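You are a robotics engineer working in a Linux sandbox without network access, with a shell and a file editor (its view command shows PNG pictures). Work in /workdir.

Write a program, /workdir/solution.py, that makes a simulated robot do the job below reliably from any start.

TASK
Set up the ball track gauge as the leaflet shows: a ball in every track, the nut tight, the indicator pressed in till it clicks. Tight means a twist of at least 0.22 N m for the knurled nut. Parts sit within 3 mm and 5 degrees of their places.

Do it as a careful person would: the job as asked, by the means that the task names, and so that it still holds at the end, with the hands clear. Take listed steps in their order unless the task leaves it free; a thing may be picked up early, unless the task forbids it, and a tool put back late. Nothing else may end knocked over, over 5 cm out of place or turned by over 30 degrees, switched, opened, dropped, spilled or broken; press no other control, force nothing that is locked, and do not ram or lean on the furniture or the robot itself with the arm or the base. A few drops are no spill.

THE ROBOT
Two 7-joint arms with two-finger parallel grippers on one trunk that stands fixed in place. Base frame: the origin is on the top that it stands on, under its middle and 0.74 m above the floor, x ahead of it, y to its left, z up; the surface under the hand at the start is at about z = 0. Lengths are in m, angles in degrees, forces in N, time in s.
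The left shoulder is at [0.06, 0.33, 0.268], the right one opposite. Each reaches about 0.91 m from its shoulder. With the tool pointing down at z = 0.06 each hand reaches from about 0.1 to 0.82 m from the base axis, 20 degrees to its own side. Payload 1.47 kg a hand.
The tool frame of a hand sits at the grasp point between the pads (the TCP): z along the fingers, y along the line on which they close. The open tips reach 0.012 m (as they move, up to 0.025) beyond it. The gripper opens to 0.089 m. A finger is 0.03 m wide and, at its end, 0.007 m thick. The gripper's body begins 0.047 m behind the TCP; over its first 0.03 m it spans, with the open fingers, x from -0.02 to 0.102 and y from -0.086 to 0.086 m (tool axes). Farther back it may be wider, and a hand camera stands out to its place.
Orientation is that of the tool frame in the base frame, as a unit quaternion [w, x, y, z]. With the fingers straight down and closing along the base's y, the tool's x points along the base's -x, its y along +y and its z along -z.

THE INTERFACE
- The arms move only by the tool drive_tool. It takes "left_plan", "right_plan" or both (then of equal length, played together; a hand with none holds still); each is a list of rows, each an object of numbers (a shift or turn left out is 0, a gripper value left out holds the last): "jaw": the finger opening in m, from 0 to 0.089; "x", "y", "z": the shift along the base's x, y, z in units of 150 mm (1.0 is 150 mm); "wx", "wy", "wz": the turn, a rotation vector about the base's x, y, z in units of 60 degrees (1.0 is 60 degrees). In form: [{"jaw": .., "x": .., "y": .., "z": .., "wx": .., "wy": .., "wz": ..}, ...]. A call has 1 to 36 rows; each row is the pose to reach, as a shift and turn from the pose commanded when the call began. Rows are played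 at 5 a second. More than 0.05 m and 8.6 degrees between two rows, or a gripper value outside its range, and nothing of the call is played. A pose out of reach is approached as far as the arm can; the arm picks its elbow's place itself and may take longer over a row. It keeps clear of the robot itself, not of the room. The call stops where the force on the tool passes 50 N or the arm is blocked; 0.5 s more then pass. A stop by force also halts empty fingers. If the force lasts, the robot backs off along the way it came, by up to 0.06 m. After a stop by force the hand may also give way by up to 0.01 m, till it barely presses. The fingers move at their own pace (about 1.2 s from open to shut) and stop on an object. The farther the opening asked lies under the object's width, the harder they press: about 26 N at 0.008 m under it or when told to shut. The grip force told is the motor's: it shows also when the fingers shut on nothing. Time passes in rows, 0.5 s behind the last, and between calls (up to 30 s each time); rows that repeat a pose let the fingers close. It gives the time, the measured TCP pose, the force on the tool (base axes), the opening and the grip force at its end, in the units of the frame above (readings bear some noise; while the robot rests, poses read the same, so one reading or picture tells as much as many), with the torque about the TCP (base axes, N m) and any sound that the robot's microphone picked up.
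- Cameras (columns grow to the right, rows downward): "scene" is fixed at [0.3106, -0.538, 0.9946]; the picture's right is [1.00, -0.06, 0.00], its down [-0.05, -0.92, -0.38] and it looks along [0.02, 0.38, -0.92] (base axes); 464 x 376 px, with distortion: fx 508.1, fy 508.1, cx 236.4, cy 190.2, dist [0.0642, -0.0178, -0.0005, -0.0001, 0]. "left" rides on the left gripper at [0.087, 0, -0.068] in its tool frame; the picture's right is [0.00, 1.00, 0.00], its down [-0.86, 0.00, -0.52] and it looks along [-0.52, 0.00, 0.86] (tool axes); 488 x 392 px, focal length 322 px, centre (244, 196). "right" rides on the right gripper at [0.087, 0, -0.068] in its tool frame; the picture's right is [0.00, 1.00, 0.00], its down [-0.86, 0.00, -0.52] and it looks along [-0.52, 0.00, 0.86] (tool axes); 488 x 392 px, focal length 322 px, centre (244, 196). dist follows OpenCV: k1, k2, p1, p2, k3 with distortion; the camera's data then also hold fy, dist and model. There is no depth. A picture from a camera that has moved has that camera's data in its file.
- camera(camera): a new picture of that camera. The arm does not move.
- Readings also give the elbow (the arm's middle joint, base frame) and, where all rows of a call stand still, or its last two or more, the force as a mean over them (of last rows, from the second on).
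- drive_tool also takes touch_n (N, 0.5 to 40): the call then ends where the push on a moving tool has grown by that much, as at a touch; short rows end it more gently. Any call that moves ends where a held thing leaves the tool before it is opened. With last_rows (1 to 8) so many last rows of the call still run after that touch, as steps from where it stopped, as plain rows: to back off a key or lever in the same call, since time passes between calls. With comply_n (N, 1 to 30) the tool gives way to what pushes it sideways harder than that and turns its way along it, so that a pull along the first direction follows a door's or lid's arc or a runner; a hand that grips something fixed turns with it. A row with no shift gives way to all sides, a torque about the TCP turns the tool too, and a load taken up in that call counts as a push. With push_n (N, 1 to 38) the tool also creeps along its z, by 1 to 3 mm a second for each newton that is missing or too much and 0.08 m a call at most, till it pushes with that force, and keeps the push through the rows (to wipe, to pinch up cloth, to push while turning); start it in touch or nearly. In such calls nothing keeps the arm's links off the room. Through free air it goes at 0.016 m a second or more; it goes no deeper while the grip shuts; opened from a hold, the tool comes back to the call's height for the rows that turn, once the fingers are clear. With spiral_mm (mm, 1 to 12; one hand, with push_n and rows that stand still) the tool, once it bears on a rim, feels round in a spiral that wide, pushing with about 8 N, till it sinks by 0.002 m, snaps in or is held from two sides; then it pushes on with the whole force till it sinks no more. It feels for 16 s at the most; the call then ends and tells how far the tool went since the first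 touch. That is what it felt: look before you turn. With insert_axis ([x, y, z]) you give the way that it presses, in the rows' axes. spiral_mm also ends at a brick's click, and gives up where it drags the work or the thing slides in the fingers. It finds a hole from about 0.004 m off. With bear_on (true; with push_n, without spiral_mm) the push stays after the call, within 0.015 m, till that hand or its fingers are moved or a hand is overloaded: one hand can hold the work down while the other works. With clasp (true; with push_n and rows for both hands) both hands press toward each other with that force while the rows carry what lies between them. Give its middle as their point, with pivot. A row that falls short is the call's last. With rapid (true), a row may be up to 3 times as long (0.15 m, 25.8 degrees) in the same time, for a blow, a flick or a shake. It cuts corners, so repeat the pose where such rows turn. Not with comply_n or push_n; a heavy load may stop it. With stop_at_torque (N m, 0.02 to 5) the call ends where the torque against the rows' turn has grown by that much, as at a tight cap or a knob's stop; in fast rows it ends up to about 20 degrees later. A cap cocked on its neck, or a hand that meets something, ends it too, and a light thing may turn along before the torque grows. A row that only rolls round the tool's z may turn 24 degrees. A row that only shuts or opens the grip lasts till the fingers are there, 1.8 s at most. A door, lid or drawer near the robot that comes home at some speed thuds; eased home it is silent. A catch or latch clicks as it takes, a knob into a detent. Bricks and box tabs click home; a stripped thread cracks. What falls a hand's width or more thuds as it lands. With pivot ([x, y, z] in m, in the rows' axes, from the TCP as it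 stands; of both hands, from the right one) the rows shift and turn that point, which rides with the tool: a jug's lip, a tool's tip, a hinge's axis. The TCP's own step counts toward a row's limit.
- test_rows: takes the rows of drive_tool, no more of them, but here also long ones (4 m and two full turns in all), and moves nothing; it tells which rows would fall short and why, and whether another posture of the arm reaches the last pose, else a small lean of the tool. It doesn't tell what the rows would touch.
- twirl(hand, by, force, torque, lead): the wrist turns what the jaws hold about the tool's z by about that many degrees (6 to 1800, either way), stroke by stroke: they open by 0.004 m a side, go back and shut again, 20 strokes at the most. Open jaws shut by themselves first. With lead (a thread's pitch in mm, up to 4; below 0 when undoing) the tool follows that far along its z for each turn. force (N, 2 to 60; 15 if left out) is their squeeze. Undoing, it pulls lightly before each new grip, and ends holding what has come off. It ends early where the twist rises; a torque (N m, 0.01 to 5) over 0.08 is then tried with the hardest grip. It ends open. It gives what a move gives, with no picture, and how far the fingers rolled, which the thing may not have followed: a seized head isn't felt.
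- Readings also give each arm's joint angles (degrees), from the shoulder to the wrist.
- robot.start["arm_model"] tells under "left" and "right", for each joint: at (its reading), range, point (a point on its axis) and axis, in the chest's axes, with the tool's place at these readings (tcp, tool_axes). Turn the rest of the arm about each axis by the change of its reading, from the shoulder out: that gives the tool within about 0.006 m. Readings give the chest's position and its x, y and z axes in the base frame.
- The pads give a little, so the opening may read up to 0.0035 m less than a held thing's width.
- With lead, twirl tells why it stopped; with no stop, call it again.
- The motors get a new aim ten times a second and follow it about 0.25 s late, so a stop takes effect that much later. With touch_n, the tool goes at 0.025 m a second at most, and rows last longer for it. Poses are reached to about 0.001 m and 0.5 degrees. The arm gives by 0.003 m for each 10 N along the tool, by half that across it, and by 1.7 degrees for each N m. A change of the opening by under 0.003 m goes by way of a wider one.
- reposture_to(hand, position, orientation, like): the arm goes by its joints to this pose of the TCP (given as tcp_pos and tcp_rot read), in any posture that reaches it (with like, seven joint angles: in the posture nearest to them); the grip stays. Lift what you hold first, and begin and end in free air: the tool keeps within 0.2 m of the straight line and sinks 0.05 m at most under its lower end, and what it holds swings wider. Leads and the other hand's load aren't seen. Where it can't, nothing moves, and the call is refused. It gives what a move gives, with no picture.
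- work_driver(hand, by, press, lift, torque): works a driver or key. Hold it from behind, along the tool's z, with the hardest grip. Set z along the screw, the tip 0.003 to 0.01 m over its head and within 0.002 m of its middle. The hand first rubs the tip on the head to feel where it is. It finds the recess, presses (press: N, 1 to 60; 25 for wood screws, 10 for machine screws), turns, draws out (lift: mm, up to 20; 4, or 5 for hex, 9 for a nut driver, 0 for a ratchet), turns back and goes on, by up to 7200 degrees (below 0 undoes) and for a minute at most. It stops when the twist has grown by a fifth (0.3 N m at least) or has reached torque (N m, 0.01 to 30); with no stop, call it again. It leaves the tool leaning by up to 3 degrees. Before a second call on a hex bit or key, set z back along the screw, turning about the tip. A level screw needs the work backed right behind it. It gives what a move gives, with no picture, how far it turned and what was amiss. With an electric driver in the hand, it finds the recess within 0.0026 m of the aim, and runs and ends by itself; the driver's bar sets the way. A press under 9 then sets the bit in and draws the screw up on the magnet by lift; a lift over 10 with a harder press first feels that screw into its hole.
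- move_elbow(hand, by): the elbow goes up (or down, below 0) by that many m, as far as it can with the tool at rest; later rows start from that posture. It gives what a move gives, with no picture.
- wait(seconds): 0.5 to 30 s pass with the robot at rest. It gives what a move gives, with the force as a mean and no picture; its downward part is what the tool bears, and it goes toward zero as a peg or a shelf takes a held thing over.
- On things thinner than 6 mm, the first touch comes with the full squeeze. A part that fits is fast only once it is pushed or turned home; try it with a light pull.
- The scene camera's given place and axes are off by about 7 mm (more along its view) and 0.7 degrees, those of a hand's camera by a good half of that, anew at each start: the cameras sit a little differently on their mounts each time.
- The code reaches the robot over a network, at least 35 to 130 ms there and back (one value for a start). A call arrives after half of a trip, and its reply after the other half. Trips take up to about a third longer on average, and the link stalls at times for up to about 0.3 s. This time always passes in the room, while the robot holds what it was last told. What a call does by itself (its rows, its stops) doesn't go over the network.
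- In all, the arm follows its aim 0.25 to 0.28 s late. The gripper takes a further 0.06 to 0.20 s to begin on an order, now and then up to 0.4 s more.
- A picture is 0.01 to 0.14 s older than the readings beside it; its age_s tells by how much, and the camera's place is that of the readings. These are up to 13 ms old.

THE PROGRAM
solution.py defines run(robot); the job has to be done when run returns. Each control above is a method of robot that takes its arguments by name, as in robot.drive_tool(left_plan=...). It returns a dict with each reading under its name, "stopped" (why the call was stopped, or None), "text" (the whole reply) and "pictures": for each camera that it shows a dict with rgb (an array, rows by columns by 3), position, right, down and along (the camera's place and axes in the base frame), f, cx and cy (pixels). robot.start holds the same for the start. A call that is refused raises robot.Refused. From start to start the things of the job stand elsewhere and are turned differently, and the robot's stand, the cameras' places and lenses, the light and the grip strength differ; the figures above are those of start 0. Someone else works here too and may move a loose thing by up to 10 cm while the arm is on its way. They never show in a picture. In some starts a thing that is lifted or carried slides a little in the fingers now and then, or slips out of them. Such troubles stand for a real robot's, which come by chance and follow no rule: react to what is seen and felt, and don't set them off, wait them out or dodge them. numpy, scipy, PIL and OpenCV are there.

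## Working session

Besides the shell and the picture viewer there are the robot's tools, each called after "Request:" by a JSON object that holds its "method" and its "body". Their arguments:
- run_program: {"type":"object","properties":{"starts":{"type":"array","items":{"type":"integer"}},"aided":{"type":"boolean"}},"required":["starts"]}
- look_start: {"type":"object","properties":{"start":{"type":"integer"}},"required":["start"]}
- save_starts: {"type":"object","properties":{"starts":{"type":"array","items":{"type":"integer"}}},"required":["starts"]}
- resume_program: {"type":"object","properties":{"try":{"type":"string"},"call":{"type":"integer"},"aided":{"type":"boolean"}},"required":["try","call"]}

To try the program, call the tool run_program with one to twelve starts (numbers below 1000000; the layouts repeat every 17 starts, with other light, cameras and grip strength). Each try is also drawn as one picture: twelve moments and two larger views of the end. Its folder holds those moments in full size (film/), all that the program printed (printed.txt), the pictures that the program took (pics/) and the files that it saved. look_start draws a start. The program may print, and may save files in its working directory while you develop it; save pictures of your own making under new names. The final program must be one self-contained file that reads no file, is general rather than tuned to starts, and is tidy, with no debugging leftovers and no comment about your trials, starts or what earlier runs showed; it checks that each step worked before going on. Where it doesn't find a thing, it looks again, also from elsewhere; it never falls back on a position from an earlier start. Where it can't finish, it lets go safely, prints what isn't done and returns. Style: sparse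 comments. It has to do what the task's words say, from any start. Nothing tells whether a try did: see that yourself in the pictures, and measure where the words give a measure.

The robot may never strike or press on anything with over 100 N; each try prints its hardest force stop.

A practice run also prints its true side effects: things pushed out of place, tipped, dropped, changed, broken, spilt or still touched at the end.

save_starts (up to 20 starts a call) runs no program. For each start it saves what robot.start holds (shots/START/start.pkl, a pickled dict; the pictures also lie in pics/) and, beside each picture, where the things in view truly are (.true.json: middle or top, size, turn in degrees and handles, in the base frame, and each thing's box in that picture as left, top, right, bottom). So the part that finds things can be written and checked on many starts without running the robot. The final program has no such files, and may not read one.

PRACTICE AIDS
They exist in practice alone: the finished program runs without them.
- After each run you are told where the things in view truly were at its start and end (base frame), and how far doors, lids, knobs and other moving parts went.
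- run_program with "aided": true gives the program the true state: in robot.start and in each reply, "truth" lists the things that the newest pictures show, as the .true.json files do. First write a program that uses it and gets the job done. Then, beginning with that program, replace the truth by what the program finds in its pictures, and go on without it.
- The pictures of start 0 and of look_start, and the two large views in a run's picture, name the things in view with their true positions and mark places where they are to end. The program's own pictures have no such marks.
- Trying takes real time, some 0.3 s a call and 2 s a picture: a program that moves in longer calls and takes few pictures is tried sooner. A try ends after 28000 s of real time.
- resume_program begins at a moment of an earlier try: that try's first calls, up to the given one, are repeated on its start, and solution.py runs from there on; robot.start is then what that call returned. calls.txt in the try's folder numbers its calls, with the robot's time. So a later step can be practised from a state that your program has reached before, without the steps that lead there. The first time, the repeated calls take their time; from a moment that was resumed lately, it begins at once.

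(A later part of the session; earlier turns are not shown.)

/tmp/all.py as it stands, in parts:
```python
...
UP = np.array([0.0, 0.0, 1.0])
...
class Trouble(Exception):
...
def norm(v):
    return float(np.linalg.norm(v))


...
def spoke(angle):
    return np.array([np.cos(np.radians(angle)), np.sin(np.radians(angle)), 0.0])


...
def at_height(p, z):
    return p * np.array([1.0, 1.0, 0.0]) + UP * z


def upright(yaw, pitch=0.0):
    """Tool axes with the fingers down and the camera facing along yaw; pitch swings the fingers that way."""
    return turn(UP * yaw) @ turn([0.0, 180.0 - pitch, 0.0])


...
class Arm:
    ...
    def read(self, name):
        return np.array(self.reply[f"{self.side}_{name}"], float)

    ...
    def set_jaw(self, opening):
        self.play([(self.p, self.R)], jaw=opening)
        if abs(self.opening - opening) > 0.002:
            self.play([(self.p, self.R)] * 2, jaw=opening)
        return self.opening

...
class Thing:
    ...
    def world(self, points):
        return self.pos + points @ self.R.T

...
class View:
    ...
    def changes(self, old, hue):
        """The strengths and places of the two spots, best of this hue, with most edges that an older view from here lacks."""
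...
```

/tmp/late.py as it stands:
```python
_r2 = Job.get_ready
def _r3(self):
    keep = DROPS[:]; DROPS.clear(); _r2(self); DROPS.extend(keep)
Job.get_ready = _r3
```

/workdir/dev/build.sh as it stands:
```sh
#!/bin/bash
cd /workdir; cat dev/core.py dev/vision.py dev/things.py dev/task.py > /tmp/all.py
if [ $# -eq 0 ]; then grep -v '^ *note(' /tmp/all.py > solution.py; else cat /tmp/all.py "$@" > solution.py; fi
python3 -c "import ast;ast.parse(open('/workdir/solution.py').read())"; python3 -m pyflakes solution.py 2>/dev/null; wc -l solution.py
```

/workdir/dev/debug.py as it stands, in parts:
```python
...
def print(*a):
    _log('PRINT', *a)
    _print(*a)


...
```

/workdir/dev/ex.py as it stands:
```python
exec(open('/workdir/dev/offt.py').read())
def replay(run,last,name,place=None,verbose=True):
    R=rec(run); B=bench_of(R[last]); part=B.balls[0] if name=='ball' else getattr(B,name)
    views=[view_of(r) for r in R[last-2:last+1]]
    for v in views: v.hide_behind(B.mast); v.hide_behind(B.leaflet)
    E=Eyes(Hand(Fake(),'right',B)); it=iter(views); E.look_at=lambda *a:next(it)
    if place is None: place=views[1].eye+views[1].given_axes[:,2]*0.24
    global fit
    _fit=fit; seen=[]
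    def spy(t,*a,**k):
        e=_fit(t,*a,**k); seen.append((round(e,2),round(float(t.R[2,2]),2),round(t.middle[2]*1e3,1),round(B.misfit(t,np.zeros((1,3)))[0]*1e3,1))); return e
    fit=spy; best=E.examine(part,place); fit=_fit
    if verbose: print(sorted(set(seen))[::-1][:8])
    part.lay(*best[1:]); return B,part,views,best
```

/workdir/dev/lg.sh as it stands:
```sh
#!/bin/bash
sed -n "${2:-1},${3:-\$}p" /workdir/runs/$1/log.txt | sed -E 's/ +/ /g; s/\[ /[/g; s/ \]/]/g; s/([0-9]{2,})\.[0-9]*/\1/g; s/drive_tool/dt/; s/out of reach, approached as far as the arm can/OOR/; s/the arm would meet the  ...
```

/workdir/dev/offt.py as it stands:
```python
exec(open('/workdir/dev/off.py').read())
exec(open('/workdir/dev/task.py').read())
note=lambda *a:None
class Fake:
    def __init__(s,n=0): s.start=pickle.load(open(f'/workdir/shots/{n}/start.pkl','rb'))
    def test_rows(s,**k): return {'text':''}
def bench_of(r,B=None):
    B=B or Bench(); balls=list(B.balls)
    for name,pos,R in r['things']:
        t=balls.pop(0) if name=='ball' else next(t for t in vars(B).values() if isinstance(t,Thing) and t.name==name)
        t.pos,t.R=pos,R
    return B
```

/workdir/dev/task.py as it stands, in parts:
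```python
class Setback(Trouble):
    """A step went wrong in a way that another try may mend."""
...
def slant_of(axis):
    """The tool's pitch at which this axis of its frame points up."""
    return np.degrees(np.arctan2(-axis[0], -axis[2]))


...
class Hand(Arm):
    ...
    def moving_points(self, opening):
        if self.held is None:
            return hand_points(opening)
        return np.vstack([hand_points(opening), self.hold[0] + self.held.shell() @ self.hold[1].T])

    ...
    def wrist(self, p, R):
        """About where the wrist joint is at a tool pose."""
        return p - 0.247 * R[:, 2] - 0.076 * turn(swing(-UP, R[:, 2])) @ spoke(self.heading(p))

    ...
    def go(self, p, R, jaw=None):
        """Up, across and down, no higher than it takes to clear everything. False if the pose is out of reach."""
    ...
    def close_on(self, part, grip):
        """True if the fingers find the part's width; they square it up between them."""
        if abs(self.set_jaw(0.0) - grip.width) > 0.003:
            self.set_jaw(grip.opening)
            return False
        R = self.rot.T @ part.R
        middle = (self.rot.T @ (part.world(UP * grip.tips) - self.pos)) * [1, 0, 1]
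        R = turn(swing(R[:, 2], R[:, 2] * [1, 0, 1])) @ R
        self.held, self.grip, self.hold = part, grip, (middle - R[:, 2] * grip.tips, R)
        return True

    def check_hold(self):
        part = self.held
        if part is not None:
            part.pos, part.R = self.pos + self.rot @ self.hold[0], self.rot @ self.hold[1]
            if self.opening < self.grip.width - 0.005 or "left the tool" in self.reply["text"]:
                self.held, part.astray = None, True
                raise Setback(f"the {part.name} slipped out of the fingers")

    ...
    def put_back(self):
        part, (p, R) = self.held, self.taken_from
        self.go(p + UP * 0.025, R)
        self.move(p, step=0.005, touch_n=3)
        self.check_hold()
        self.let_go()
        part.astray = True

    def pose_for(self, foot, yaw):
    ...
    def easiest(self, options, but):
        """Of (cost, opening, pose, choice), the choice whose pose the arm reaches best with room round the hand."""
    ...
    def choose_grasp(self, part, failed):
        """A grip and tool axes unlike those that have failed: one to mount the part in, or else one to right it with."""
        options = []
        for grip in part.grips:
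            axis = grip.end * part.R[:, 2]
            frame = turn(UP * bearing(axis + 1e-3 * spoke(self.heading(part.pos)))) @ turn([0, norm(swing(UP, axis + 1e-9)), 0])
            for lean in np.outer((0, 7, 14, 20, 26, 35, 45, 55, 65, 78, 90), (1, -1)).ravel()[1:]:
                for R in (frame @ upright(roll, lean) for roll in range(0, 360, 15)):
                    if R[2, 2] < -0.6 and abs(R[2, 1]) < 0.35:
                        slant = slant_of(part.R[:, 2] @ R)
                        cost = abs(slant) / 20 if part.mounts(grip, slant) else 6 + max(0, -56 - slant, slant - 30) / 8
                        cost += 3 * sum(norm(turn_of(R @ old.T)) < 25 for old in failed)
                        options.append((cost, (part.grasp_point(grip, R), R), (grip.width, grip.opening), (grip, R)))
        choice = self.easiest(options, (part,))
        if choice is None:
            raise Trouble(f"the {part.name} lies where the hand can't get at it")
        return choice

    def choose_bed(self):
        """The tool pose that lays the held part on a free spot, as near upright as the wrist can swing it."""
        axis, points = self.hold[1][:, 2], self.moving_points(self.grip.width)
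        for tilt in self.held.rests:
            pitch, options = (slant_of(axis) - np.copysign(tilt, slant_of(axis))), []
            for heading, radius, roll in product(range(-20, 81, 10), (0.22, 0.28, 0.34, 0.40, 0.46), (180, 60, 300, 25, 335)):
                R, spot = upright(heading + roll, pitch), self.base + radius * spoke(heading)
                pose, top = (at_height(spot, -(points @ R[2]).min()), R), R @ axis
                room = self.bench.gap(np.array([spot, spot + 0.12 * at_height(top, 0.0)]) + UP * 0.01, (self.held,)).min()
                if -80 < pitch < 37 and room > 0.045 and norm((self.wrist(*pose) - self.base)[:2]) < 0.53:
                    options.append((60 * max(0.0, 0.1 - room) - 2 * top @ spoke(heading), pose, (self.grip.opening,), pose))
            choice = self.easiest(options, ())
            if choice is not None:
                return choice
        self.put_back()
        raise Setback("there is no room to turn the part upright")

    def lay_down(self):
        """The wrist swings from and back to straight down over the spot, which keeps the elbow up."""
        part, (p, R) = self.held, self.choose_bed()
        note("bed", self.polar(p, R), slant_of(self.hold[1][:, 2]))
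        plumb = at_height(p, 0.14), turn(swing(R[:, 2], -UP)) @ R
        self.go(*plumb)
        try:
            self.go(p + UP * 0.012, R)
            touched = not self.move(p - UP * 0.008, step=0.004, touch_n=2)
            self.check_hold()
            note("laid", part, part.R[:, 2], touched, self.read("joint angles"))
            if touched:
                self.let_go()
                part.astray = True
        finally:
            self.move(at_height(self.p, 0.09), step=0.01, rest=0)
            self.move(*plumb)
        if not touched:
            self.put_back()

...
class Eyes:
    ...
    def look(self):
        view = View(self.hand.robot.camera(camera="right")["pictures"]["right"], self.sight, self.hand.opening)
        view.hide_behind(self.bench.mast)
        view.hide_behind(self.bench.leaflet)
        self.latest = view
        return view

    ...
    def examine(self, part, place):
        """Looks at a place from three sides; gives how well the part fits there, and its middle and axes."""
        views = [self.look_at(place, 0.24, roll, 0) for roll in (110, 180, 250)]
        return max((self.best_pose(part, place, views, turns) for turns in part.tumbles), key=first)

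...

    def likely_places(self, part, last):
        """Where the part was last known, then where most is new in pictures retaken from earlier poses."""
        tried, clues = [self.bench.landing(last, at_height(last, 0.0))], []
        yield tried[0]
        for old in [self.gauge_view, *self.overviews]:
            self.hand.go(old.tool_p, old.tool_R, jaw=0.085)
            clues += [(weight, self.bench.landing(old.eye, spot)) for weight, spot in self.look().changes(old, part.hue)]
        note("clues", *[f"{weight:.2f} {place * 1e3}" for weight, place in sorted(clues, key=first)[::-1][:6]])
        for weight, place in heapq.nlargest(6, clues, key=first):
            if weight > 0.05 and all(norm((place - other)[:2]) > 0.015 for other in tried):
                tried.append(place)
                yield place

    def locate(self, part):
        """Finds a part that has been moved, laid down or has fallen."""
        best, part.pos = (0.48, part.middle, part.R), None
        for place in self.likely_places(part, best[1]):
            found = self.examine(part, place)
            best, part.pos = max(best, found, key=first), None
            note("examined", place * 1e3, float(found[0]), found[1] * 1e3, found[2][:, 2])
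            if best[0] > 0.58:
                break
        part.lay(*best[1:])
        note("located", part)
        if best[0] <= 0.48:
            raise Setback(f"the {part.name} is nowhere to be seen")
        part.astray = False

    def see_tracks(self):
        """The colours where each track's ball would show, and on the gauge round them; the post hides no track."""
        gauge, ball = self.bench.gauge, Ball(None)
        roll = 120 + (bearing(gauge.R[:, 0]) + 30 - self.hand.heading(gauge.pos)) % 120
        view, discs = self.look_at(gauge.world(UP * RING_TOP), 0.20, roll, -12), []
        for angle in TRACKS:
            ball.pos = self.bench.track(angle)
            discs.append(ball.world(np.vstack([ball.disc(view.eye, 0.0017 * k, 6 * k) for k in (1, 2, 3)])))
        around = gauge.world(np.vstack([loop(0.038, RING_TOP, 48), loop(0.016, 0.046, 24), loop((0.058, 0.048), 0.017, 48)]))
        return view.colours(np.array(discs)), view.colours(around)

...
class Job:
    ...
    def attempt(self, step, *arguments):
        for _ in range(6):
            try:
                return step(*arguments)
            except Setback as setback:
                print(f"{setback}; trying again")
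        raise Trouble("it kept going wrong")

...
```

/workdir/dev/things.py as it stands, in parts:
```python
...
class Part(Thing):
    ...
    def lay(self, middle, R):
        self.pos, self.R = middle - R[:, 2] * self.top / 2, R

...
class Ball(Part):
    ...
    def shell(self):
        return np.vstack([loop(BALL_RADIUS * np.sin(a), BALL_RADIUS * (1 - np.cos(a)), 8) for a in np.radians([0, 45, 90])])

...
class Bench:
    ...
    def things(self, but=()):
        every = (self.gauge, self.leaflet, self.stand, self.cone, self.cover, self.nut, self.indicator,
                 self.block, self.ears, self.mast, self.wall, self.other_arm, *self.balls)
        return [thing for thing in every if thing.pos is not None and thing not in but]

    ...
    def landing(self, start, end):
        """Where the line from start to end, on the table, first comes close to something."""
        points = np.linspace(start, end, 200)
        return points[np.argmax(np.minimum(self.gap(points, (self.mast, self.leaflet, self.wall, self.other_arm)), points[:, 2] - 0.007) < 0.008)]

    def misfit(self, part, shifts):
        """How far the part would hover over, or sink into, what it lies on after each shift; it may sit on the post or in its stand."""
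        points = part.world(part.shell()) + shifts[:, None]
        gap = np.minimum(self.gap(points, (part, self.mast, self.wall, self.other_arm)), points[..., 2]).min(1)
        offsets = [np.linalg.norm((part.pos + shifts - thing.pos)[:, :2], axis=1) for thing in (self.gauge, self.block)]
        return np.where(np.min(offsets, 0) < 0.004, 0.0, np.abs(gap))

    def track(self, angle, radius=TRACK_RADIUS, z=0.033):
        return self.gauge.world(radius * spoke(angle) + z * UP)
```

Request:
{"method": "run_program", "body": {"starts": [23,25,27,33], "aided": true}}

```text
start 23: the program ran to its end; ended at 490 s after 190 calls; force stops 0; side effects: none; picture: runs/029_start23/film.png
truly, at the start (base frame, m): gauge cone middle [0.212, -0.006, 0.023], turned 155.0 degrees; steel ball middle [0.218, -0.4, 0.025], turned -167.0 degrees; steel ball middle [0.227, -0.441, 0.025], turned -167.0 degrees; steel ball middle [0.236, -0.482, 0.025], turned -167.0 degrees; steel ball middle [0.259, -0.391, 0.025], turned -167.0 degrees; steel ball middle [0.268, -0.432, 0.025], turned -167.0 degrees; steel ball middle [0.277, -0.473, 0.025], turned -167.0 degrees; ball cover middle [0.383, 0.098, 0.011], turned 147.0 degrees; knurled nut middle [0.221, 0.113, 0.008], turned 180.0 degrees; round indicator middle [0.367, -0.317, 0.031], turned -89.0 degrees; leaflet middle [0.529, -0.18, 0.133], turned -86.0 degrees; ball stand middle [0.247, -0.437, 0.01], turned -77.0 degrees
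truly, at the end (base frame, m): gauge cone middle [0.27, -0.187, 0.041], turned 132.0 degrees; steel ball middle [0.218, -0.4, 0.025], turned -167.0 degrees; steel ball middle [0.227, -0.441, 0.025], turned -167.0 degrees; steel ball middle [0.236, -0.482, 0.025], turned -167.0 degrees; steel ball middle [0.259, -0.391, 0.025], turned -167.0 degrees; steel ball middle [0.268, -0.432, 0.025], turned -167.0 degrees; steel ball middle [0.277, -0.473, 0.025], turned -167.0 degrees; ball cover middle [0.271, -0.188, 0.058], turned 167.0 degrees; knurled nut middle [0.3, -0.016, 0.008], turned 179.0 degrees; round indicator middle [0.367, -0.317, 0.031], turned -89.0 degrees; ball stand middle [0.247, -0.437, 0.01], turned -77.0 degrees; indicator stand middle [0.367, -0.317, 0.013], turned -89.0 degrees; leaflet middle [0.529, -0.18, 0.133], turned -86.0 degrees
X cone at tilt 119 call 63
the fingers did not close on the cone; trying again
X drop cover t0.8 tilt 0
dropped; trying again
X drop nut t0.9 tilt 0
dropped; trying again
Stopped because the nut lies where the hand can't get at it. Not done: the nut, the indicator.
cpu 158 clock 490.2 calls 190 views 49

start 25: the program ran to its end; ended at 952 s after 340 calls; force stops 0; side effects: none; picture: runs/029_start25/film.png
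truly, at the start (base frame, m): gauge cone middle [0.222, -0.049, 0.023], turned -164.0 degrees; steel ball middle [0.226, -0.34, 0.025], turned 146.0 degrees; steel ball middle [0.203, -0.374, 0.025], turned 146.0 degrees; steel ball middle [0.179, -0.409, 0.025], turned 146.0 degrees; steel ball middle [0.261, -0.363, 0.025], turned 146.0 degrees; steel ball middle [0.237, -0.398, 0.025], turned 146.0 degrees; steel ball middle [0.213, -0.433, 0.025], turned 146.0 degrees; ball cover middle [0.416, 0.076, 0.011], turned 170.0 degrees; knurled nut middle [0.157, 0.067, 0.008], turned -151.0 degrees; round indicator middle [0.355, -0.36, 0.031], turned -97.0 degrees; leaflet middle [0.539, -0.223, 0.133], turned -95.0 degrees
truly, at the end (base frame, m): gauge cone middle [0.27, -0.187, 0.041], turned -2.0 degrees; steel ball middle [0.226, -0.34, 0.025], turned 146.0 degrees; steel ball middle [0.203, -0.374, 0.025], turned 146.0 degrees; steel ball middle [0.179, -0.409, 0.025], turned 146.0 degrees; steel ball middle [0.261, -0.363, 0.025], turned 146.0 degrees; steel ball middle [0.237, -0.398, 0.025], turned 146.0 degrees; steel ball middle [0.213, -0.433, 0.025], turned 146.0 degrees; ball cover middle [0.269, -0.187, 0.058], turned 11.0 degrees; knurled nut middle [0.27, -0.187, 0.077], turned -82.0 degrees; round indicator middle [0.27, -0.187, 0.093], turned 158.0 degrees; ball stand middle [0.22, -0.386, 0.01], turned -124.0 degrees; indicator stand middle [0.355, -0.36, 0.013], turned -97.0 degrees; leaflet middle [0.539, -0.223, 0.133], turned -95.0 degrees
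X cone at tilt 119 call 64
the cone slipped out of the fingers; trying again
the hand did not get down to the cone; trying again
the cone slipped out of the fingers; trying again
the cone slipped out of the fingers; trying again
X drop cover t0.9 tilt 0
dropped; trying again
the cover slipped out of the fingers; trying again
X drop nut t0.8 tilt 0
dropped; trying again
X drop indicator t0.5 tilt 50
dropped; trying again
The gauge is set up.
cpu 287 clock 951.6 calls 340 views 98

start 27: the program ran to its end; ended at 422 s after 157 calls; force stops 0; side effects: none; picture: runs/029_start27/film.png
truly, at the start (base frame, m): steel ball middle [0.304, -0.338, 0.025], turned -139.0 degrees; steel ball middle [0.332, -0.37, 0.025], turned -139.0 degrees; steel ball middle [0.359, -0.401, 0.025], turned -139.0 degrees; steel ball middle [0.336, -0.31, 0.025], turned -139.0 degrees; steel ball middle [0.363, -0.342, 0.025], turned -139.0 degrees; steel ball middle [0.391, -0.374, 0.025], turned -139.0 degrees; ball cover middle [0.29, 0.014, 0.011], turned -106.0 degrees; knurled nut middle [0.087, -0.044, 0.008], turned -105.0 degrees; round indicator middle [0.507, -0.195, 0.031], turned -75.0 degrees; ball stand middle [0.348, -0.356, 0.01], turned -49.0 degrees; leaflet middle [0.558, 0.0, 0.133], turned -50.0 degrees; indicator stand middle [0.507, -0.195, 0.013], turned -75.0 degrees
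truly, at the end (base frame, m): gauge cone middle [0.323, -0.153, 0.041], turned 16.0 degrees; steel ball middle [0.304, -0.338, 0.025], turned -139.0 degrees; steel ball middle [0.332, -0.37, 0.025], turned -139.0 degrees; steel ball middle [0.359, -0.401, 0.025], turned -139.0 degrees; steel ball middle [0.336, -0.31, 0.025], turned -139.0 degrees; steel ball middle [0.363, -0.342, 0.025], turned -139.0 degrees; steel ball middle [0.391, -0.374, 0.025], turned -139.0 degrees; ball cover middle [0.323, -0.153, 0.058], turned -142.0 degrees; knurled nut middle [0.38, 0.048, 0.017], turned -7.0 degrees; round indicator middle [0.507, -0.195, 0.031], turned -75.0 degrees; ball stand middle [0.348, -0.356, 0.01], turned -49.0 degrees
X cone at tilt 120 call 63
X drop cover t0.4 tilt 0
dropped; trying again
X drop nut t0.9 tilt 50
dropped; trying again
Stopped because the nut lies where the hand can't get at it. Not done: the nut, the indicator.
cpu 127 clock 421.7 calls 157 views 36

start 33: the program ran to its end; ended at 835 s after 289 calls; force stops 0; side effects: none; picture: runs/029_start33/film.png
truly, at the start (base frame, m): gauge cone middle [0.124, -0.128, 0.023], turned -110.0 degrees; steel ball middle [0.174, -0.211, 0.025], turned -126.0 degrees; steel ball middle [0.208, -0.236, 0.025], turned -126.0 degrees; steel ball middle [0.242, -0.261, 0.025], turned -126.0 degrees; steel ball middle [0.198, -0.178, 0.025], turned -126.0 degrees; steel ball middle [0.232, -0.202, 0.025], turned -126.0 degrees; steel ball middle [0.266, -0.227, 0.025], turned -126.0 degrees; ball cover middle [0.159, 0.219, 0.011], turned -152.0 degrees; knurled nut middle [0.14, 0.086, 0.008], turned -128.0 degrees; round indicator middle [0.412, -0.163, 0.031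], turned -53.0 degrees; leaflet middle [0.534, 0.017, 0.133], turned -44.0 degrees; indicator stand middle [0.412, -0.163, 0.013], turned -53.0 degrees; ball stand middle [0.22, -0.219, 0.01], turned -36.0 degrees
truly, at the end (base frame, m): gauge cone middle [0.253, -0.083, 0.041], turned 141.0 degrees; steel ball middle [0.174, -0.211, 0.025], turned -126.0 degrees; steel ball middle [0.208, -0.236, 0.025], turned -126.0 degrees; steel ball middle [0.242, -0.261, 0.025], turned -126.0 degrees; steel ball middle [0.198, -0.178, 0.025], turned -126.0 degrees; steel ball middle [0.232, -0.202, 0.025], turned -126.0 degrees; steel ball middle [0.266, -0.227, 0.025], turned -126.0 degrees; ball cover middle [0.253, -0.084, 0.058], turned -147.0 degrees; knurled nut middle [0.252, -0.083, 0.077], turned 30.0 degrees; round indicator middle [0.252, -0.083, 0.093], turned 7.0 degrees; ball stand middle [0.22, -0.219, 0.01], turned -36.0 degrees
X cone at tilt 120 call 62
the fingers did not close on the cone; trying again
X drop cover t1.0 tilt 0
dropped; trying again
X drop nut t0.6 tilt 50
dropped; trying again
X drop indicator t0.7 tilt 30
dropped; trying again
the hand did not get down to the indicator; trying again
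The gauge is set up.
cpu 212 clock 834.8 calls 289 views 74
```

```bash
cd /workdir; for r in 029_start23 029_start27; do echo == $r; n=$(grep -n "X ====" runs/$r/log.txt | cut -d: -f1); dev/lg.sh $r $n | grep -v "spot\|twirl\|dt touch_n=2\|dt push\|on post" | cut -c1-170; done
```

```text
== 029_start23
 169 c63 v15 X ==== job
 169 c64 v15 grasp cone 1 [81 0.21 0.03 152 13 26] [52 -51 35 164 30 64 -87]
 191 c66 v16 confirm cone [91 -120 30] err[-0.4 -0.3 -0.7] 0.56 0.71
 199 c70 v16 PRINT the fingers did not close on the cone; trying again
 210 c76 v19 examined [102 -105 14] 0.66 [102 -104 19] [0.5 0.71 -0.49]
 210 c76 v19 located cone [91 -119 30] err[-0.4 0.7 -0.5]
 210 c77 v19 grasp cone -1 [81 0.21 0.03 153 1.8 3.59] [56 -49 31 164 26 62 -83]
 227 c79 v20 confirm cone [91 -119 30] err[-0.4 0.6 -0.5] 0.45 0.58
 231 c81 v21 confirm cone [91 -119 30] err[-0.2 0.7 -0.5] 0.51 0.59
 231 c81 v21 miss [0.2 0.7 0.13]
 236 c85 v21 bed [80 0.22 0.02 300 64 37] -114
 249 c88 v21 laid cone [88 -117 28] err[-28 -17 25] [-0.61 -0.22 0.77] True [55 34 -6.3 129 30 90 -175]
 268 c98 v24 examined [74 -122 14] 0.82 [85 -112 23] [-0. 0. 1.]
 268 c98 v24 located cone [85 -112 1.4] err[0. 1.2 0.1]
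 268 c99 v24 grasp cone 1 [83 0.22 0. 164 -0.1 0.18] [63 -56 32 167 28 67 -85]
 284 c101 v25 confirm cone [85 -113 1.4] err[0.3 1. 0.1] 0.63 0.76
 287 c104 v26 confirm cone [85 -113 1.4] err[0.2 0.9 0.1] 0.56 0.63
 287 c104 v26 miss [-0.09 -0.15 0.32]
 307 c112 v26 inserted cone [270 -186 19] err[185 -73 17] [0.41 -0.67 1.13] 
 311 c117 v27 grasp cover 1 [53 0.54 0. 180 0. 0.] [24 -46 10 167 9.2 53 -7.3]
 315 c119 v28 confirm cover [382 99 0.] err[-0.3 1.5 -0.7] 0.64 0.74
 319 c121 v29 confirm cover [382 99 0.] err[-0.2 1.3 -0.7] 0.70 0.81
 319 c121 v29 miss [-0.63 0.13 -0.14]
 329 c128 v29 PRINT dropped; trying again
 339 c134 v32 examined [288 -138 24] -0.20 [296 -173 75] [-0.42 0.82 -0.4]
 376 c144 v37 clues 5.32 [346 41 14] 4.62 [356 32 14] 3.23 [367 45 14] 0.05 [-4.09 -332 14] 0.04 [93 267 14] 0.03 [368 -336 53]
 389 c150 v40 examined [346 41 14] 0.72 [356 44 10] [0. 0. 1.]
 389 c150 v40 located cover [356 44 -0.2] err[-0.1 0.6 -0.9]
 411 c152 v40 straightened [-34 25 97 122 -28 64 21] [53 -1.8 1.6 123 -0.2 58 0.2]
 411 c153 v40 grasp cover 1 [51 0.48 -0. 172 0.11 0.27] [53 -1.8 1.6 123 -0.2 58 0.2]
 413 c155 v41 confirm cover [356 44 -0.2] err[-0. 0.6 -0.9] 0.66 0.77
 418 c158 v42 confirm cover [357 44 -0.2] err[0.1 0.3 -0.9] 0.67 0.79
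 418 c158 v42 miss [-0.62 0.99 0.28]
 438 c166 v42 inserted cover [271 -187 46] err[-85 -231 45] [1.56 -1.5 -0.93] 
 442 c171 v43 grasp nut 1 [70 0.47 0. 180 -0. 0.] [41 -46 -7.5 166 -6.7 55 5.2]
 445 c173 v44 confirm nut [220 113 0.] err[-0.5 0.3 -0.2] 0.74 0.83
 449 c175 v45 confirm nut [220 113 0.] err[-0.6 0.5 -0.2] 0.63 0.75
 449 c175 v45 miss [-0.51 -0.37 0.32]
 460 c182 v45 PRINT dropped; trying again
 470 c188 v48 examined [265 -163 71] 0.66 [270 -186 60] [0. -0.05 1.]
 470 c188 v48 located nut [270 -186 52] err[-29 -170 52]
 470 c188 v48 PRINT Stopped because the nut lies where the hand can't get at it. Not done: the nut, the indicator.
== 029_start27
 168 c63 v15 X ==== job
 168 c64 v15 grasp cone 1 [-20 0.46 0.03 206 -12 26] [-3.3 8.9 -12 119 2.5 52 -67]
 189 c66 v16 confirm cone [485 -488 30] err[-1.5 1. -1.5] 0.59 0.78
 198 c72 v16 bed [80 0.46 0.06 180 0. -69] -89
 214 c76 v16 laid cone [141 131 12] err[-363 627 12] [0.06 0.34 0.94] True [84 48 -3.8 152 1. -91 3.2]
 229 c84 v18 dt OOR: row 14 (row 14: the arm would meet the other arm; short by 0.005 m and 7.0 degrees) right [130 166 312] F [1.1, 0.3, 1.2] w 0.0843
 229 c85 v19 examined [142 139 14] 0.82 [142 143 22] [0. 0. 1.]
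 229 c85 v19 located cone [142 143 0.9] err[-0. 0.4 -0.4]
 229 c86 v19 grasp cone 1 [80 0.48 0. 178 0.04 0.15] [77 4.4 4.1 97 -0.2 77 -33]
 247 c87 v19 dt OOR: row 1 (row 1: the arm would meet the other arm; short by 0.038 m and 6.0 degrees) right [131 167 312] F [-0.1, 0.4, 0.6] w 0.0442
 247 c88 v20 confirm cone [142 142 0.9] err[-0.1 -0.3 -0.4] 0.75 0.88
 261 c92 v21 confirm cone [143 143 0.9] err[0.4 0.4 -0.4] 0.59 0.73
 261 c92 v21 miss [0.71 0.11 0.49]
 283 c99 v21 inserted cone [323 -153 18] err[180 -296 16] [0.56 -0.64 0.06] 
 287 c104 v22 grasp cover 1 [56 0.41 0. 180 0. 0.] [50 -28 -16 156 -11 47 8.8]
 290 c106 v23 confirm cover [290 15 0.] err[0.5 1.6 -0.7] 0.62 0.68
 294 c108 v24 confirm cover [290 15 0.] err[0.4 1.4 -0.7] 0.70 0.80
 294 c108 v24 miss [0.18 -0.11 0.26]
 304 c115 v24 PRINT dropped; trying again
 314 c121 v27 examined [304 -46 14] 0.87 [317 -64 22] [0.04 0.47 0.88]
 314 c121 v27 located cover [317 -69 13] err[-0.1 0.4 -0.2]
 314 c122 v27 grasp cover 1 [45 0.37 0.01 190 -16 14] [67 -9.6 -12 140 -3. 48 -62]
 337 c124 v28 confirm cover [318 -69 13] err[0.5 0.3 -0.2] 0.82 0.91
 341 c126 v29 confirm cover [317 -69 13] err[0.2 0.1 -0.2] 0.75 0.78
 341 c126 v29 miss [0.08 -0.06 0.5]
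 363 c133 v29 inserted cover [322 -153 45] err[4.2 -88 33] [-0.64 -0.58 -1.59] 
 368 c138 v30 grasp nut 1 [84 0.29 0. 105 0. 0.] [52 -30 -18 156 -12 48 9.3]
 371 c140 v31 confirm nut [86 -43 0.] err[-0.2 0.7 -0.2] 0.67 0.77
 375 c142 v32 confirm nut [86 -43 0.] err[-0.4 0.8 -0.2] 0.58 0.72
 375 c142 v32 miss [0.29 0.14 -0.08]
 390 c149 v32 PRINT dropped; trying again
 403 c155 v35 examined [296 -132 59] 0.68 [322 -151 58] [-0.03 -0.05 1.]
 403 c155 v35 located nut [323 -151 50] err[-57 -199 41]
 403 c155 v35 PRINT Stopped because the nut lies where the hand can't get at it. Not done: the nut, the indicator.
```

```bash
cd /workdir; for r in 029_start25 029_start33; do echo == $r; n=$(grep -n "X ====" runs/$r/log.txt | cut -d: -f1); dev/lg.sh $r $n | grep -v "spot\|twirl\|dt touch_n=2\|dt push\|on post\|confirm\|miss\|located" | cut -c1-200; done
```

```text
== 029_start25
 188 c64 v22 X ==== job
 209 c66 v22 straightened [-14 -5.2 68 123 5.9 58 -4.9] [43 -2. 11 124 0.5 57 -0.9]
 209 c67 v22 grasp cone 1 [70 0.28 0.03 150 14 25] [43 -2. 11 124 0.5 57 -0.9]
 219 c73 v23 dt STOP 5 (): the held thing left the tool; right [188 -41 40] F [-0.5, -0.6, -0.4] w 0.0
 219 c73 v23 PRINT the cone slipped out of the fingers; trying again
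 229 c79 v26 examined [165 -60 14] 0.76 [159 -63 19] [0.67 0.55 -0.49]
 229 c80 v26 grasp cone 1 [71 0.27 0.03 147 15 25] [73 -27 1.9 156 1.1 51 -64]
 252 c83 v27 dt touch_n=4 STOP 15 (): the force on the tool changed by as much as was asked; the commanded pose now lies on the row's line, as far along as the tool got right [182 -44 34] F [0.0, 0.4,
 253 c85 v28 PRINT the hand did not get down to the cone; trying again
 253 c86 v28 grasp cone -1 [71 0.27 0.03 147 2.48 3.91] [57 10 2.9 136 10 62 13]
 265 c94 v30 bed [80 0.22 0.02 300 65 37] -115
 275 c96 v30 dt heard: thud | STOP 7 (): the held thing left the tool; right [98 -113 119] F [-0.3, -0.9, -0.5] w 0.0
 278 c98 v30 PRINT the cone slipped out of the fingers; trying again
 291 c105 v33 examined [71 -123 14] -0.49 [40 -141 25] [0.95 0.25 -0.2]
 322 c115 v38 clues 5.50 [-58 -165 14] 0.09 [-305 171 14] 0.08 [102 -360 13] 0.06 [252 -177 50] 0.05 [99 -400 14] 0.04 [139 415 14]
 332 c121 v41 examined [-58 -165 14] 0.81 [-62 -174 23] [-0.01 0. 1.]
 332 c122 v41 grasp cone 1 [128 0.2 0. 187 -1.17 7.32] [110 -56 26 168 22 66 -80]
 363 c130 v43 test_rows would fall short: row 6, 7, 8, 9, 10, 11, 12, 13, 14, 15, 16, 17, 18, 19, 20, 21, 22, 23, 24 (row 6: the arm 
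 363 c131 v43 test_rows would fall short: row 5, 6, 7, 8, 9, 10, 11, 12, 13, 14, 15, 16, 17, 18, 19, 20 (row 5: the arm would meet th
 363 c132 v43 test_rows would fall short: row 6, 7, 8, 9, 10, 11, 12, 13, 14, 15, 16, 17, 18, 19, 20, 21, 22, 23, 24, 25, 26, 27, 28 
 363 c133 v43 test_rows would fall short: row 7, 8, 9, 10, 11, 12, 13, 14, 15, 16, 17, 18, 19, 20, 21, 22, 23, 24, 25, 26, 27, 28, 29
 363 c134 v43 test_rows would fall short: row 5, 6, 7, 8, 9, 10, 11, 12, 13, 14, 15, 16 (row 5: SELF; 
 363 c135 v43 test_rows would fall short: row 4, 5, 6, 7, 8, 9 (row 4: SELF; short by 0.007 m and 0.0 
 366 c136 v43 dt OOR: row 9 (row 9: SELF; short by 0.024 m and 1.0 degrees) right [34 -113 133] F [0.3, 0.3, 0.3] w 0.0114
 366 c136 v43 PRINT the cone slipped out of the fingers; trying again
 367 c137 v43 dt OOR: row 1 (row 1: SELF; short by 0.003 m and 7.0 degrees) right [33 -114 132] F [1.1, 0.2, 0.1] w 0.076
 368 c139 v44 dt OOR: row 1 (row 1: SELF; short by 0.007 m and 6.0 degrees) right [33 -114 132] F [-0.4, 1.2, -0.5] w 0.0849
 370 c142 v46 examined [35 -114 14] 0.81 [37 -122 22] [-0. -0. 1.]
 370 c143 v46 test_rows would fall short: row 6, 7, 8, 9, 10, 11, 12, 13, 14, 15, 16, 17, 18, 19, 20, 21 (row 6: the arm would meet t
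 370 c144 v46 grasp cone 1 [96 0.21 0. 234 -5.92 3.98] [91 -48 15 167 12 60 -71]
 413 c155 v48 inserted cone [268 -188 18] err[232 -66 17] [-2.67 -0.95 0.5] 
 417 c160 v49 grasp cover 1 [48 0.54 0. 180 -0. 0.] [28 -45 6.4 167 5.6 53 -4.1]
 435 c171 v51 PRINT dropped; trying again
 445 c177 v54 examined [287 -157 51] -0.05 [268 -190 36] [-0.36 -0.41 -0.84]
 476 c187 v59 clues 5.28 [364 -28 14] 4.85 [351 -23 14] 3.82 [364 -35 14] 3.25 [357 -18 14] 0.03 [309 -189 51] 0.03 [-30 -337 14]
 488 c193 v62 examined [364 -28 14] 0.68 [354 -28 10] [-0.01 0. -1.]
 508 c195 v62 straightened [-16 -6.2 69 124 6.6 58 -5.2] [50 -2.3 4.9 124 -0.1 57 -0.2]
 508 c196 v62 grasp cover -1 [45 0.42 0.02 173 4.12 34] [50 -2.3 4.9 124 -0.1 57 -0.2]
 520 c203 v63 bed [80 0.22 0.03 300 67 39] -145
 525 c204 v63 dt STOP 11 (): the held thing left the tool; right [294 -23 105] F [-1.2, 0.2, 0.1] w 0.0
 525 c204 v63 PRINT the cover slipped out of the fingers; trying again
 535 c210 v66 examined [289 -24 14] 0.70 [304 -28 10] [-0. -0.01 1.]
 535 c211 v66 grasp cover 1 [50 0.39 -0. 181 0.22 -0.22] [54 -8.2 4. 139 0.4 48 -65]
 573 c222 v68 inserted cover [269 -186 47] err[-33 -157 46] [-1.15 0.84 -0.43] 
 576 c227 v69 grasp nut 1 [76 0.41 0. 180 -0. 0.] [37 -45 -4. 166 -3.6 54 2.6]
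 593 c237 v71 dt heard: thud right [243 -124 141] F [-0.2, -0.8, -0.1] w 0.0754
 594 c238 v71 PRINT dropped; trying again
 604 c244 v74 examined [243 -124 24] 0.40 [266 -109 26] [0.04 0.9 -0.44]
 630 c254 v79 clues 6.10 [196 -243 14] 4.82 [196 -252 14] 4.42 [193 -247 14] 4.09 [194 -235 14] 3.58 [182 -244 14] 0.23 [-35 -337 14]
 643 c260 v82 examined [196 -243 14] 0.87 [193 -245 7.87] [-0.01 0. 1.]
 643 c261 v82 grasp nut 1 [32 0.16 0. 148 7.01 11] [50 -66 -6.9 174 -6.7 71 -52]
 681 c272 v84 inserted nut [271 -186 72] err[78 59 72] [0.52 1.17 -0.21] 
 817 c283 v85 grasp indicator 1 [-5.64 0.3 0.01 180 0. 0.] [28 -47 5.8 164 4.8 58 -3.7]
 835 c293 v87 dt heard: thud right [317 -281 153] F [0.6, 0.0, -0.4] w 0.0743
 836 c294 v87 PRINT dropped; trying again
 845 c300 v90 examined [320 -298 14] 0.72 [314 -274 19] [-0.16 0.99 0.05]
 845 c301 v90 grasp indicator -1 [8.66 0.26 0.02 270 2.59 15] [31 -35 -17 160 -12 54 -52]
 876 c309 v92 bed [50 0.46 0.03 180 -0. -46] -89
 887 c312 v92 laid indicator [353 21 3.6] err[47 303 -4.4] [0.44 0.52 0.73] True [59 31 -9.4 156 -3. -54 6.2]
 901 c321 v95 examined [360 29 14] 0.84 [361 31 12] [0.38 0.57 0.73]
 901 c322 v95 grasp indicator 1 [49 0.46 0. 185 -2.92 28] [54 7.7 0.1 120 0. 51 -65]
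 941 c334 v96 inserted indicator [270 -186 75] err[-90 -218 79] [-0.51 0.92 -0.6] heard: snap
 947 c338 v97 PRINT The gauge is set up.
== 029_start33
 171 c62 v15 X ==== job
 171 c63 v15 grasp cone 1 [-19 0.21 0.03 199 -9.87 28] [13 -46 -24 164 -20 60 -45]
 198 c69 v16 PRINT the fingers did not close on the cone; trying again
 210 c75 v19 examined [277 -400 14] 0.75 [277 -400 19] [0.87 -0. -0.49]
 210 c76 v19 grasp cone -1 [-19 0.21 0.03 199 -1.34 3.85] [25 -50 -35 163 -29 64 -36]
 235 c84 v21 bed [-20 0.34 0.02 300 64 37] -114
 247 c87 v21 laid cone [377 -434 28] err[97 -19 25] [-0.12 0.63 0.76] True [81 -75 -120 108 -10 87 -123]
 265 c97 v24 examined [375 -420 14] 0.90 [375 -426 22] [-0. -0. 1.]
 282 c99 v24 straightened [31 -2.7 -36 124 -1.9 58 1.4] [15 -2.3 -19 124 -0.9 58 0.7]
 282 c100 v24 grasp cone 1 [-16 0.33 0. 175 0.13 0.02] [15 -2.3 -19 124 -0.9 58 0.7]
 311 c111 v26 inserted cone [251 -83 18] err[-125 343 17] [-0.01 -1.59 0.77] 
 315 c116 v27 grasp cover 1 [79 0.56 0. 180 -0. 0.] [45 -29 6.6 157 4.3 46 -3.4]
 335 c127 v29 PRINT dropped; trying again
 345 c133 v32 examined [251 -81 93] 0.79 [251 -83 57] [-0.01 0.02 1.]
 345 c134 v32 grasp cover 1 [52 0.31 0.05 182 -1.21 0.26] [51 -28 5.9 142 3. 65 -66]
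 386 c145 v34 inserted cover [253 -83 45] err[0.8 0.6 -1.8] [2.34 -1.29 -1.57] 
 390 c150 v35 grasp nut 1 [79 0.42 0. 180 0. 0.] [37 -30 14 156 10 48 -8.2]
 408 c160 v37 dt heard: thud right [208 -17 142] F [0.5, 0.1, 1.0] w 0.0754
 409 c161 v37 PRINT dropped; trying again
 422 c167 v40 examined [194 -10 16] 0.28 [209 -13 28] [0.48 -0.76 0.44]
 450 c177 v45 clues 6.52 [233 51 14] 5.14 [223 51 14] 4.75 [216 56 14] 3.25 [221 56 14] 0.23 [288 -39 24] 0.14 [106 -372 14]
 462 c183 v48 examined [233 51 14] 0.91 [217 58 7.68] [-0. 0. 1.]
 481 c185 v48 straightened [-116 13 99 123 -15 59 12] [-38 -2.3 17 124 1. 57 -0.9]
 481 c186 v48 grasp nut 1 [67 0.42 -0. 182 -0.26 0.14] [-38 -2.3 17 124 1. 57 -0.9]
 508 c199 v50 inserted nut [252 -82 72] err[33 -140 72] [0.91 -0.31 -0.72] 
 644 c210 v51 grasp indicator 1 [25 0.39 0.01 180 0. 0.] [35 -33 16 155 11 52 -9.5]
 661 c221 v53 PRINT dropped; trying again
 673 c227 v56 examined [303 -96 24] 0.32 [300 -65 52] [-0.79 -0.23 0.57]
 703 c237 v61 clues 4.29 [405 -41 14] 3.93 [403 -26 14] 3.75 [421 -40 14] 2.90 [389 -22 14] 0.77 [426 -134 16] 0.34 [405 -154 33]
 717 c243 v64 examined [405 -41 14] 0.83 [411 -24 12] [0.64 -0.2 0.74]
 737 c245 v64 straightened [-30 -2.3 9.7 124 0.7 57 -0.7] [-30 -2.2 9.8 124 0.7 57 -0.7]
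 737 c246 v64 grasp indicator 1 [42 0.46 0. 140 5.38 -24] [-30 -2.2 9.8 124 0.7 57 -0.7]
 746 c249 v65 dt touch_n=4 STOP 12 (): the force on the tool changed by as much as was asked; the commanded pose now lies on the row's line, as far along as the tool got right [420 -33 41] F [0.2, -0.
 747 c251 v66 PRINT the hand did not get down to the indicator; trying again
 747 c252 v66 grasp indicator 1 [42 0.46 0. 140 5.38 -24] [6. 12 37 147 40 -2.9 -2.9]
 759 c260 v68 bed [-10 0.28 0.04 180 0. -12] -55
 768 c263 v68 laid indicator [314 -375 0.7] err[-86 -352 -0.2] [0.67 -0.12 0.73] True [-11 -16 3.2 177 5.3 6.7 -3.7]
 781 c272 v71 examined [325 -377 12] 0.85 [326 -376 12] [0.69 -0.07 0.72]
 781 c273 v71 grasp indicator 1 [-9.95 0.26 0. 183 -1.93 29] [1.1 -32 -4.2 159 -2.9 52 -60]
 825 c283 v72 inserted indicator [251 -83 74] err[-75 293 78] [0.4 -1.26 -1.58] heard: snap
 829 c287 v73 PRINT The gauge is set up.
```

```bash
cd /workdir; python3 - <<'E'
s=open('dev/task.py').read()
def rep(a,b):
    global s
    assert s.count(a)==1,a
    s=s.replace(a,b)
rep('''        if abs(self.set_jaw(0.0) - grip.width) > 0.003:
''','''        width = self.set_jaw(0.0)
        note("closed", part.name, width * 1e3, grip.width * 1e3)
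        if not -0.0045 < width - grip.width < 0.003:
''')
rep("self.opening < self.grip.width - 0.005 or","self.opening < self.grip.width - 0.006 or")
rep('''            raise Trouble(f"the {part.name} lies where the hand can't get at it")''','''            part.astray = True
            raise Setback(f"the {part.name} lies where the hand can't get at it")''')
a=s.index("    def choose_bed(self"); b=s.index("    def lay_down(self")
s=s[:a]+'''    def choose_bed(self):
        """The tool pose that lays the held part on a free spot, as near upright as the wrist can swing it."""
        axis, points = self.hold[1][:, 2], self.moving_points(self.grip.width)
        pitches = {tilt: slant_of(axis) - np.copysign(tilt, slant_of(axis)) for tilt in self.held.rests}
        for tilt in sorted(pitches, key=lambda tilt: tilt + 50 * (pitches[tilt] < -57)):
            options = []
            for heading, radius, roll in product(range(-20, 71, 10), (0.24, 0.29, 0.34, 0.40, 0.46), (180, 60, 300, 25, 335)):
                R, spot = upright(heading + roll, pitches[tilt]), self.base + radius * spoke(heading)
                pose, top = (at_height(spot, -(points @ R[2]).min()), R), R @ axis
                room = self.bench.gap(np.array([spot, spot + 0.12 * at_height(top, 0.0)]) + UP * 0.01, (self.held,)).min()
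                if -80 < pitches[tilt] < 37 and room > 0.045 and norm((self.wrist(*pose) - self.base)[:2]) < 0.53:
                    cost = 60 * max(0.0, 0.1 - room) + 15 * max(0.0, 0.34 - radius) - 2 * top @ spoke(heading)
                    options.append((cost, pose, (self.grip.opening,), pose))
            choice = self.easiest(options, ())
            if choice is not None:
                return choice
        self.put_back()
        raise Setback("there is no room to turn the part upright")

'''+s[b:]
a=s.index("    def likely_places(self"); b=s.index("    def locate(self")
s=s[:a]+'''    def likely_places(self, part, last):
        """The part's last place, at once if that was on the table, and where most is new in retaken pictures."""
        below = self.bench.landing(last, at_height(last, 0.0))
        tried, clues = [below][:int(last[2] < 0.04)], [(1.0, below)]
        yield from tried[:]
        for old in [self.gauge_view, *self.overviews]:
            self.hand.go(old.tool_p, old.tool_R, jaw=0.085)
            clues += [(weight, self.bench.landing(old.eye, spot)) for weight, spot in self.look().changes(old, part.hue)]
        note("clues", *[f"{weight:.2f} {place * 1e3}" for weight, place in sorted(clues, key=first)[::-1][:6]])
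        for weight, place in heapq.nlargest(7, clues, key=first):
            if weight > 0.05 and all(norm((place - other)[:2]) > 0.015 for other in tried):
                tried.append(place)
                yield place

'''+s[b:]
rep("        for _ in range(6):\n            try:","        for _ in range(12):\n            try:")
open('dev/task.py','w').write(s)
s=open('dev/things.py').read()
a=s.index("    def misfit(self"); b=s.index("    def track(self")
s=s[:a]+'''    def misfit(self, part, shifts):
        """How far the part would hover over, or sink into, what it lies on after each shift; it may be threaded on."""
        points = part.world(part.shell()) + shifts[:, None]
        gap = np.abs(np.minimum(self.gap(points, (part, self.mast, self.wall, self.other_arm)), points[..., 2]).min(1))
        homes = [(self.gauge, part.seat)] + [(self.block, part.level)] * (part is self.indicator)
        for thing, level in homes:
            offsets = part.middle + shifts - thing.world(UP * (level + part.top / 2))
            gap[(np.linalg.norm(offsets[:, :2], axis=1) < 0.004) & (np.abs(offsets[:, 2] - 0.002) < 0.005)] = 0.0
        return gap

'''+s[b:]
open('dev/things.py','w').write(s)
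E
python3 - <<'E'
exec(open('/workdir/dev/ex.py').read())
for run,i in (('029_start23',48),('029_start27',35)):
    B,part,views,best=replay(run,i,'nut'); print(best[0],best[1]*1e3)
B,part,views,best=replay('029_start33',32,'cover'); print(best[0],best[1]*1e3)
E
```

```text
[(0.65, 1.0, np.float64(60.6), np.float64(5.1)), (0.64, 1.0, np.float64(59.8), np.float64(5.6)), (0.63, 1.0, np.float64(60.0), np.float64(5.4)), (0.63, 1.0, np.float64(59.5), np.float64(5.8)), (0.61, 0.99, np.float64(56.2), np.float64(4.4)), (0.58, -1.0, np.float64(64.6), np.float64(5.0)), (0.57, -1.0, np.float64(64.5), np.float64(4.8)), (0.56, -1.0, np.float64(64.4), np.float64(4.8))]
0.46236786246299744 [ 270.58 -185.6    73.86]
[(0.62, 1.0, np.float64(59.6), np.float64(5.1)), (0.62, 1.0, np.float64(59.4), np.float64(5.0)), (0.61, 1.0, np.float64(60.8), np.float64(5.8)), (0.61, 1.0, np.float64(59.4), np.float64(5.0)), (0.54, 0.98, np.float64(56.3), np.float64(4.8)), (0.53, 0.23, np.float64(75.6), np.float64(7.3)), (0.53, -1.0, np.float64(64.2), np.float64(4.9)), (0.53, -1.0, np.float64(63.3), np.float64(5.0))]
0.48917216062545776 [ 324.5  -149.11   76.04]
[(0.8, 1.0, np.float64(57.2), np.float64(0.0)), (0.77, 1.0, np.float64(57.5), np.float64(0.0)), (0.77, 1.0, np.float64(57.4), np.float64(0.0)), (0.61, 1.0, np.float64(61.6), np.float64(0.0)), (0.61, -0.99, np.float64(44.3), np.float64(10.9)), (0.51, -0.99, np.float64(32.9), np.float64(8.4)), (0.5, -0.99, np.float64(51.0), np.float64(5.6)), (0.49, 1.0, np.float64(54.0), np.float64(2.5))]
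0.8033236265182495 [252.01 -83.32  57.16]
```

```bash
cd /workdir; python3 - <<'E'
s=open('dev/task.py').read()
a=s.index("    def likely_places(self"); b=s.index("    def see_tracks(self")
s=s[:a]+'''    def likely_places(self, part, last):
        """Weighted places: the part's last one, at once if that was on the table, and where most is new in retaken pictures."""
        tried, clues = [], [(1.0, self.bench.landing(last, at_height(last, 0.0)))]
        if last[2] < 0.04:
            tried.append(clues[0][1])
            yield clues[0]
        for old in [self.gauge_view, *self.overviews]:
            self.hand.go(old.tool_p, old.tool_R, jaw=0.085)
            clues += [(weight, self.bench.landing(old.eye, spot)) for weight, spot in self.look().changes(old, part.hue)]
        note("clues", *[f"{weight:.2f} {place * 1e3}" for weight, place in sorted(clues, key=first)[::-1][:6]])
        for weight, place in heapq.nlargest(7, clues, key=first):
            if weight > 0.05 and all(norm((place - other)[:2]) > 0.015 for other in tried):
                tried.append(place)
                yield weight, place

    def locate(self, part):
        """Finds a part that has been moved, laid down or has fallen."""
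        best, part.pos = (0.56, part.middle, part.R), None
        for weight, place in self.likely_places(part, best[1]):
            score, middle, R = self.examine(part, place)
            best, part.pos = max(best, (score + 0.05 * min(weight, 2.0), middle, R), key=first), None
            note("examined", place * 1e3, float(score), middle * 1e3, R[:, 2])
            if best[0] > 0.66:
                break
        part.lay(*best[1:])
        note("located", part)
        if best[0] <= 0.56:
            raise Setback(f"the {part.name} is nowhere to be seen")
        part.astray = False

'''+s[b:]
open('dev/task.py','w').write(s)
E
cat > /tmp/cfg.py <<'E'
TOPPLE={'cone':119}
DROP_LIST=['cover','nut','indicator']
DROP_T=(0.5,1.0)
E
dev/build.sh dev/debug.py /tmp/cfg.py dev/x3.py dev/x4.py /tmp/late.py
```

```text
1393 solution.py
```

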